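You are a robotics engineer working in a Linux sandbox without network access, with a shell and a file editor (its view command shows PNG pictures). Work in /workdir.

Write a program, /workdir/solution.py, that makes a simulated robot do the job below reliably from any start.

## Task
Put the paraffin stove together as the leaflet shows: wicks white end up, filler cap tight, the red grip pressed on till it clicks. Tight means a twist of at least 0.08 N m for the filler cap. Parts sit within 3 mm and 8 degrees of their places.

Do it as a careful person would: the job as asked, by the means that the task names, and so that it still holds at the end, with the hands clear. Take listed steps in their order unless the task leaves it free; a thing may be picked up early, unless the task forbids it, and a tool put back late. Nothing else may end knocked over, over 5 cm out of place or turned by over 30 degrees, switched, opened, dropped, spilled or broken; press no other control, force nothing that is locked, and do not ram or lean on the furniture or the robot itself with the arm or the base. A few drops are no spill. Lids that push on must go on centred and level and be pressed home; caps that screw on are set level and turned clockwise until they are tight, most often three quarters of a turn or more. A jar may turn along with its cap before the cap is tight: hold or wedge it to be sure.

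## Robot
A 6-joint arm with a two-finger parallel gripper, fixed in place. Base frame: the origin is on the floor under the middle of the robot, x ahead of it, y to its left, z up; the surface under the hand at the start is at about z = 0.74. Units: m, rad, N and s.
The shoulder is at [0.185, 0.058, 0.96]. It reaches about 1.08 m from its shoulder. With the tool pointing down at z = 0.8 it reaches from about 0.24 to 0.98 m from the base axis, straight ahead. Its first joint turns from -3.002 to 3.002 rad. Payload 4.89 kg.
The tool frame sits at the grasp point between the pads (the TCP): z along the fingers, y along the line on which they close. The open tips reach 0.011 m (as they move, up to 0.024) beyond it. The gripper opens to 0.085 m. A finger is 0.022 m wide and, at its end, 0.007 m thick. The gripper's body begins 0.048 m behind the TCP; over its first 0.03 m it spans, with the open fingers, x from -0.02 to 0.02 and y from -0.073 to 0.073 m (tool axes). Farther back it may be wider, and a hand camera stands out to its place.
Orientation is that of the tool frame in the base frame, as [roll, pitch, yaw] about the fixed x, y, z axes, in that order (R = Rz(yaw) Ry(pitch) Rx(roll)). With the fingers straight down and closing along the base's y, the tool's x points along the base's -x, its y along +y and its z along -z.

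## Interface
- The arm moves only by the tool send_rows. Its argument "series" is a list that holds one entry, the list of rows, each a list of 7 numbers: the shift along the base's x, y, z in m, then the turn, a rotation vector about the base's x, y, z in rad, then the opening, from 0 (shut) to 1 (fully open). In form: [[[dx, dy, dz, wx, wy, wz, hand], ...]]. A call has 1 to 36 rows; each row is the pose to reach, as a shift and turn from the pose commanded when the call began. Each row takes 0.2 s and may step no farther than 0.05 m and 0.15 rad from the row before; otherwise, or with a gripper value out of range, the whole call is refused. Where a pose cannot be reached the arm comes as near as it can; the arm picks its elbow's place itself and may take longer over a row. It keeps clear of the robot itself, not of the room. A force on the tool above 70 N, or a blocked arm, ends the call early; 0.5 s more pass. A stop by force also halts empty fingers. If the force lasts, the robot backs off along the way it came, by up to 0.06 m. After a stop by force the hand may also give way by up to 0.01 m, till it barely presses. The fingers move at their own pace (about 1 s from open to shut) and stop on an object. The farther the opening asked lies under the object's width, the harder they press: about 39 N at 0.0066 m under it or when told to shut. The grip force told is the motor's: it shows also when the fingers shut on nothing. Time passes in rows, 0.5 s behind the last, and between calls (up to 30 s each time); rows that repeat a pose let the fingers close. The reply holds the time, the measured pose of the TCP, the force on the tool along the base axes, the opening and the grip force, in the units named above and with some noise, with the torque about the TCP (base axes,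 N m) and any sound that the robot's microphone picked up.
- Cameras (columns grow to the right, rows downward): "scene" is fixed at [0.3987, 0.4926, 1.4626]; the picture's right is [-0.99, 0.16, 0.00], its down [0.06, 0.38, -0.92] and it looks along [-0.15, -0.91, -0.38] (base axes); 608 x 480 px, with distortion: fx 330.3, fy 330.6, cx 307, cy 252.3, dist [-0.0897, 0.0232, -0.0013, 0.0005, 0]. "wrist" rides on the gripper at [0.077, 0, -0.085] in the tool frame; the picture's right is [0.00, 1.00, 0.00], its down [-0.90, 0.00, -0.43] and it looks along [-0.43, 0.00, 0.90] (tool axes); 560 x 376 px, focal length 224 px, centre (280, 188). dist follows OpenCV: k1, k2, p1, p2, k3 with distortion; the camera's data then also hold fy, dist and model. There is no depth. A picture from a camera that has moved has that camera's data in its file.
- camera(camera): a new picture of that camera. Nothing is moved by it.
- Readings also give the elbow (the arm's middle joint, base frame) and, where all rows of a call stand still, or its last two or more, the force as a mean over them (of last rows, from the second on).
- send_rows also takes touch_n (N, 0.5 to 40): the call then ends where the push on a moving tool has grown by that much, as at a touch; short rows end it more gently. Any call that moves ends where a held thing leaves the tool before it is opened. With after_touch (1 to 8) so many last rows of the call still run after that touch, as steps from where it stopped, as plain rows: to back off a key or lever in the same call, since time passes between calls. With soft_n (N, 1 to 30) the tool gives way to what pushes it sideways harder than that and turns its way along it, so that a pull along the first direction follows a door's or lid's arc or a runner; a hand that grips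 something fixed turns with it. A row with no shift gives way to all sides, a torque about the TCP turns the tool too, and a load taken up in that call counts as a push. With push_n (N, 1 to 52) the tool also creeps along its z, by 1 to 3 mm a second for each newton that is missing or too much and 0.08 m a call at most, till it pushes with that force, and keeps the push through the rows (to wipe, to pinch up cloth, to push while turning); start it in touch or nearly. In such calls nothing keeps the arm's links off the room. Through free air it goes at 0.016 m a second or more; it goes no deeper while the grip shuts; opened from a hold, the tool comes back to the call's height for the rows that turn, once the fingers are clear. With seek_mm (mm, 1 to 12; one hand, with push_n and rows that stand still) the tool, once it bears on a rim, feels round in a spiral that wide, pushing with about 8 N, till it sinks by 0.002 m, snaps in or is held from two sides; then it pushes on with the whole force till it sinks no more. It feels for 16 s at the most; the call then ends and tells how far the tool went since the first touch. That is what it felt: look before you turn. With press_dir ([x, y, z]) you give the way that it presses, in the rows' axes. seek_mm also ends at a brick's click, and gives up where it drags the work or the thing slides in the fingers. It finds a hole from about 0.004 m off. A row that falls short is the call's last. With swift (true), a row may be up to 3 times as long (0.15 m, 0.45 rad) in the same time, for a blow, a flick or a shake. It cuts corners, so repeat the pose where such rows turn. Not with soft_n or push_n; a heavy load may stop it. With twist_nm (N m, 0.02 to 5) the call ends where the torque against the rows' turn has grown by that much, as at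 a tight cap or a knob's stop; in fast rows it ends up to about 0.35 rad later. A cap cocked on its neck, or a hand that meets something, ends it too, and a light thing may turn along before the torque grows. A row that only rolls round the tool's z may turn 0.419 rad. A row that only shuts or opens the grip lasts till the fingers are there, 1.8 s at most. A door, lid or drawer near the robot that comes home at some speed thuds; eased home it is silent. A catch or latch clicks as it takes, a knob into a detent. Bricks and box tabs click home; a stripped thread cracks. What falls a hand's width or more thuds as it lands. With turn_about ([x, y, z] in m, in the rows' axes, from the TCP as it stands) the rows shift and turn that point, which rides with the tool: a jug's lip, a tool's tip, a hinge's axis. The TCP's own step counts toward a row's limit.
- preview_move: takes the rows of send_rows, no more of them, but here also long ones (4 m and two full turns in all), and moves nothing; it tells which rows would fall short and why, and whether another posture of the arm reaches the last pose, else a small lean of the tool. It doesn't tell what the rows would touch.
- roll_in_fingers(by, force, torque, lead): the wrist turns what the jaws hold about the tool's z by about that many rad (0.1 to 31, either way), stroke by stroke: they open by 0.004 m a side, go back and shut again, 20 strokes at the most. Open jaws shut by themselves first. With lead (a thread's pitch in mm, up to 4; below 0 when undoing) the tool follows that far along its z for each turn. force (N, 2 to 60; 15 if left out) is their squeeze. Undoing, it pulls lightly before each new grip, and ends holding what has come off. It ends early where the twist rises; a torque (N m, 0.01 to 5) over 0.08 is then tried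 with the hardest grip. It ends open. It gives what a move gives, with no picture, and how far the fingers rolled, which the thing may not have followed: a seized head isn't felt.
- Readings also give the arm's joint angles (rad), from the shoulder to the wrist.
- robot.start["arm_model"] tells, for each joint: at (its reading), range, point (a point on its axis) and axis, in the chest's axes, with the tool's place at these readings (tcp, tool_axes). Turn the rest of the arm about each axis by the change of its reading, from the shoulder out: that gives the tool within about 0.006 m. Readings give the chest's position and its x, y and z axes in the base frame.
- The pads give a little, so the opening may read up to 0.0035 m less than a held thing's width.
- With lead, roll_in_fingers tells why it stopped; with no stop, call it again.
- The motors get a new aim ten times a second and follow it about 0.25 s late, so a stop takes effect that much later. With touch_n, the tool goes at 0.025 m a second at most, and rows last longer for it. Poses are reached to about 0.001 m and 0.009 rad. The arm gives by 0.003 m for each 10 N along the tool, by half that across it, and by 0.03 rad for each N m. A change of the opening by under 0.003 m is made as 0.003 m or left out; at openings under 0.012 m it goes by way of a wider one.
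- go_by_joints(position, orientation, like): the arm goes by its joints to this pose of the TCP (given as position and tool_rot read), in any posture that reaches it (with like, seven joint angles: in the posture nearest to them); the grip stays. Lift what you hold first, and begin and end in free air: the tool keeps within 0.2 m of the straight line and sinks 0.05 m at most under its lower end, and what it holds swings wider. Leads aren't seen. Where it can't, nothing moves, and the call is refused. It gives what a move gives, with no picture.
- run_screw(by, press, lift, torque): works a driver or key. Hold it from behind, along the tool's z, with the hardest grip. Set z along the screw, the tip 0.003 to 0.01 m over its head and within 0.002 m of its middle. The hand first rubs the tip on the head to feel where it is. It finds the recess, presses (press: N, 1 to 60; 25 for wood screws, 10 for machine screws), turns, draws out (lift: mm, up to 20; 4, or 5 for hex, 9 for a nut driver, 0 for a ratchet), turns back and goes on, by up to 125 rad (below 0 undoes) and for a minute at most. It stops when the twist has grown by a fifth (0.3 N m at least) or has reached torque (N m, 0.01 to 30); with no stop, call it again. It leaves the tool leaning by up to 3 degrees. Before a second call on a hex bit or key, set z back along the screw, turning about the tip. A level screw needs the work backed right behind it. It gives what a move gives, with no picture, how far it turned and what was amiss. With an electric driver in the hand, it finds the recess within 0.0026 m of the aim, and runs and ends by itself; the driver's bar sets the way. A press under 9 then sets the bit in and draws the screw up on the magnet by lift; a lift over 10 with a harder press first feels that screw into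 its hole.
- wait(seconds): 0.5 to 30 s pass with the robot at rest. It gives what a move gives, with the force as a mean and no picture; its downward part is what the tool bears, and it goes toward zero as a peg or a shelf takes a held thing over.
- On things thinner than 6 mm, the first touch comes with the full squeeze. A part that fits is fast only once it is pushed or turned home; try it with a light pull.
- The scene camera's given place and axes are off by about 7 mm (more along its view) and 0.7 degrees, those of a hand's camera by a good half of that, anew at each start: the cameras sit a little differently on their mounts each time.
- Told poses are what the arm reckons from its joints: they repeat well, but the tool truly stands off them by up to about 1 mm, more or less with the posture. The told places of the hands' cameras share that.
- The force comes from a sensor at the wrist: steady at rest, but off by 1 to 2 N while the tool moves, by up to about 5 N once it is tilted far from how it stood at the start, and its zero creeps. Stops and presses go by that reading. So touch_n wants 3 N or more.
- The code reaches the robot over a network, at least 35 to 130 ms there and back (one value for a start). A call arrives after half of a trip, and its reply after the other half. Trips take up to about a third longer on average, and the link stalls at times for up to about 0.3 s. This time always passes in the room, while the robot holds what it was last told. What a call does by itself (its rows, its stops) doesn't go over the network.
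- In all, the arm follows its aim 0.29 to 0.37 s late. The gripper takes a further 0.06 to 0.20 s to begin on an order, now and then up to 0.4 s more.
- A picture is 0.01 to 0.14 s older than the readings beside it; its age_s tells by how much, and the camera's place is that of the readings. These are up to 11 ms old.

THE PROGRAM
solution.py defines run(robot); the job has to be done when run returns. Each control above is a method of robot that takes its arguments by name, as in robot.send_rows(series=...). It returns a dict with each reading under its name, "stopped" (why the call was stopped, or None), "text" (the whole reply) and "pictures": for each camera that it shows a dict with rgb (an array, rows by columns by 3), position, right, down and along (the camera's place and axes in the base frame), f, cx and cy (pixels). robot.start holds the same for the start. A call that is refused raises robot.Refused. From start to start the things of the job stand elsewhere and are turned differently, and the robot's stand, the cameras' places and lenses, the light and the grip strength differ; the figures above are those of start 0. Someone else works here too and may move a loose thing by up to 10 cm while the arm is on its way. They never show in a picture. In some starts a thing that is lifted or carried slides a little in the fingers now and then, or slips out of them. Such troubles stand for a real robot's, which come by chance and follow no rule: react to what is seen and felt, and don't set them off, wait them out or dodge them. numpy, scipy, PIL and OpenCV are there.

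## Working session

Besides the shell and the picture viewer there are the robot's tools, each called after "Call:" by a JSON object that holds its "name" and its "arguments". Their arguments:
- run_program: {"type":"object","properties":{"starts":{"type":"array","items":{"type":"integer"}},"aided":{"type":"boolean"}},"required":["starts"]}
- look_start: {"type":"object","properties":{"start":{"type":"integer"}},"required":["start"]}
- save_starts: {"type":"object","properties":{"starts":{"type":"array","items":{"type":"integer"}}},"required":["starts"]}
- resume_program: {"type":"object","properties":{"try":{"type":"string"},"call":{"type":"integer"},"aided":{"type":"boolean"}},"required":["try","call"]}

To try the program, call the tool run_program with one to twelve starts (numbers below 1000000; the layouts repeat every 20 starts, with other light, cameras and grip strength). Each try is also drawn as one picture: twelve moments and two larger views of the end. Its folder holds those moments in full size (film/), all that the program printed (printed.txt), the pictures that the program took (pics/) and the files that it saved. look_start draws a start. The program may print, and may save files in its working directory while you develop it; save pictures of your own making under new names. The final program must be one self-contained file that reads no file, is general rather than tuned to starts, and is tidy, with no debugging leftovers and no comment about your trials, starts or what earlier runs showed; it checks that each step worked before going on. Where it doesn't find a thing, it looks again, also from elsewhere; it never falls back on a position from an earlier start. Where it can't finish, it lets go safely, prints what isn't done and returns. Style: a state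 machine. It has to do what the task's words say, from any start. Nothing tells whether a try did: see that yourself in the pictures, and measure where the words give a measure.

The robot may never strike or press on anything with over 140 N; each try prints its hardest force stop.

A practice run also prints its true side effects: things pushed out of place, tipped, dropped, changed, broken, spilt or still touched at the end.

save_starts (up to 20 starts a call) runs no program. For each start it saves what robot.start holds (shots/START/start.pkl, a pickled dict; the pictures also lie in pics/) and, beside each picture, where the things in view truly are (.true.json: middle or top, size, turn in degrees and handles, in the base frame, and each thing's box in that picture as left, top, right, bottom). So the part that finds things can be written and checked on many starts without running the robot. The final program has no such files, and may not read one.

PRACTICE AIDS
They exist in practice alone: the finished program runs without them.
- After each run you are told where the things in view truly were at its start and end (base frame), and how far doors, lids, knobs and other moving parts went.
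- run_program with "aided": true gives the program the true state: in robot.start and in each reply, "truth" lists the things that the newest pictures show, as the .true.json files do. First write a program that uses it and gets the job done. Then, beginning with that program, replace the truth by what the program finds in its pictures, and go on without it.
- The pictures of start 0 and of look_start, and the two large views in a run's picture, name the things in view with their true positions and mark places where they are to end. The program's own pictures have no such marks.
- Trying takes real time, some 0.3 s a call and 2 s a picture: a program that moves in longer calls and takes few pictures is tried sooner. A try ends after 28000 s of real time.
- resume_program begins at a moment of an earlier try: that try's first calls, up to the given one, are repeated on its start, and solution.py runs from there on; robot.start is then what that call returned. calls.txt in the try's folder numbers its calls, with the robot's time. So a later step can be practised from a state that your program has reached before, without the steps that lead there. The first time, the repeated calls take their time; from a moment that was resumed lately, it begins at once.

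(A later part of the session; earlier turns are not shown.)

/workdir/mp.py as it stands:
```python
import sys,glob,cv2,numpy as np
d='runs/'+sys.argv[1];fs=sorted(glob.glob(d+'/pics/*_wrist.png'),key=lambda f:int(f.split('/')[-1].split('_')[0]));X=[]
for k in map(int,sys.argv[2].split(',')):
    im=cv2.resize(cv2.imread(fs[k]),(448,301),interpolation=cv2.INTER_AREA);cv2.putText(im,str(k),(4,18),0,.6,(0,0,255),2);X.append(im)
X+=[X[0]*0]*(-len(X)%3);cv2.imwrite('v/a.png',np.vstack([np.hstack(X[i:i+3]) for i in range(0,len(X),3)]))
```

View /workdir/v/a.png

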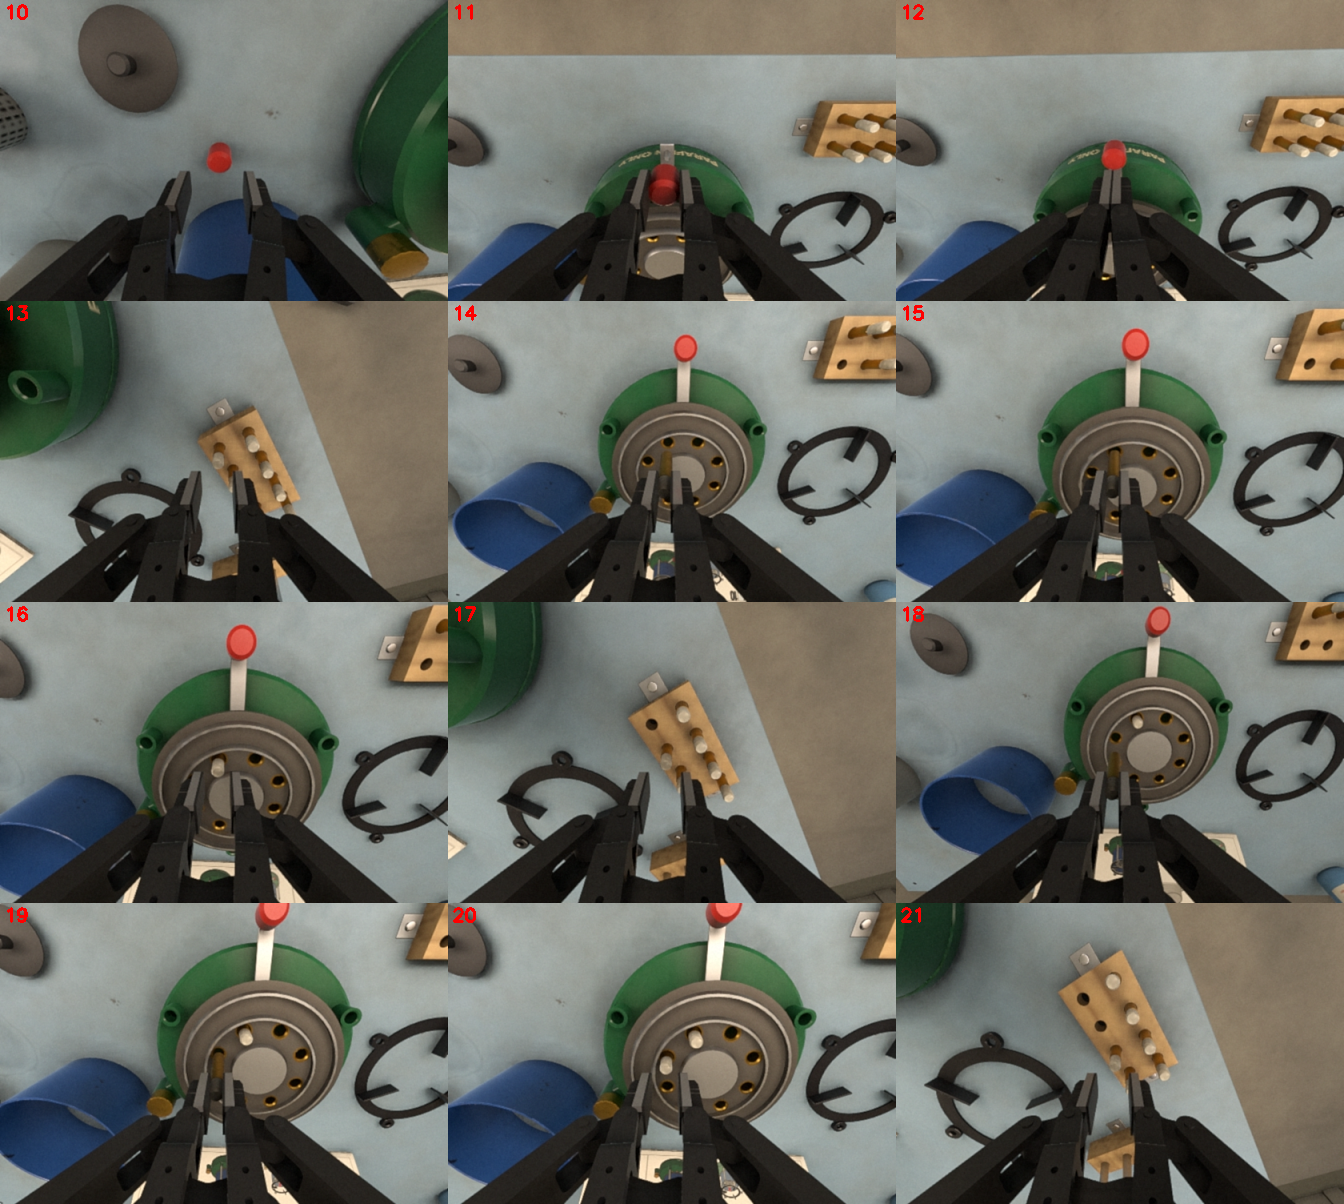

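```bash
cd /workdir && python3 mp.py 026_start128 40,42,44,45,46,47,48,49,50
```

```text
(no output)
```

View /workdir/v/a.png

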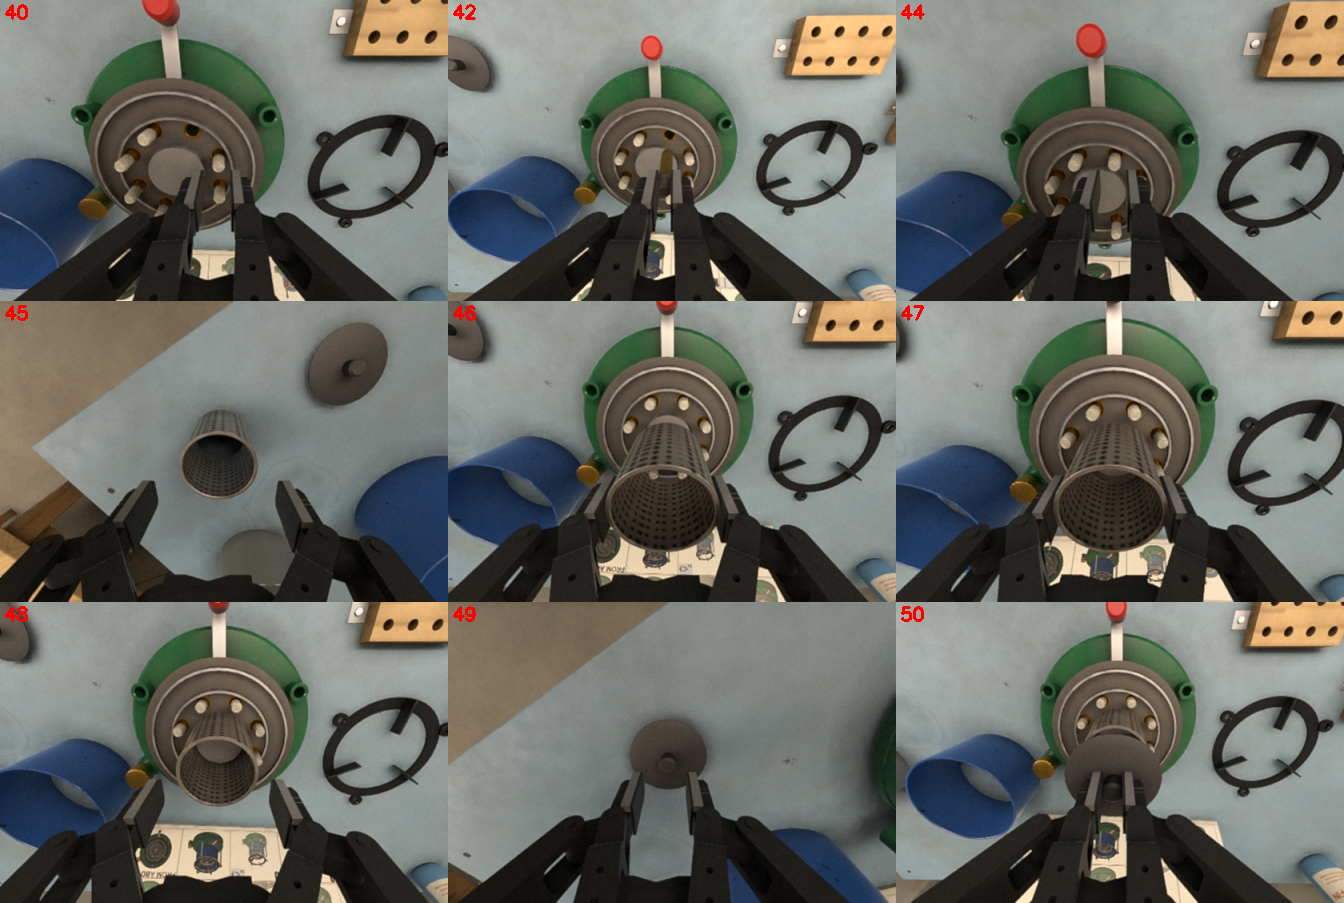

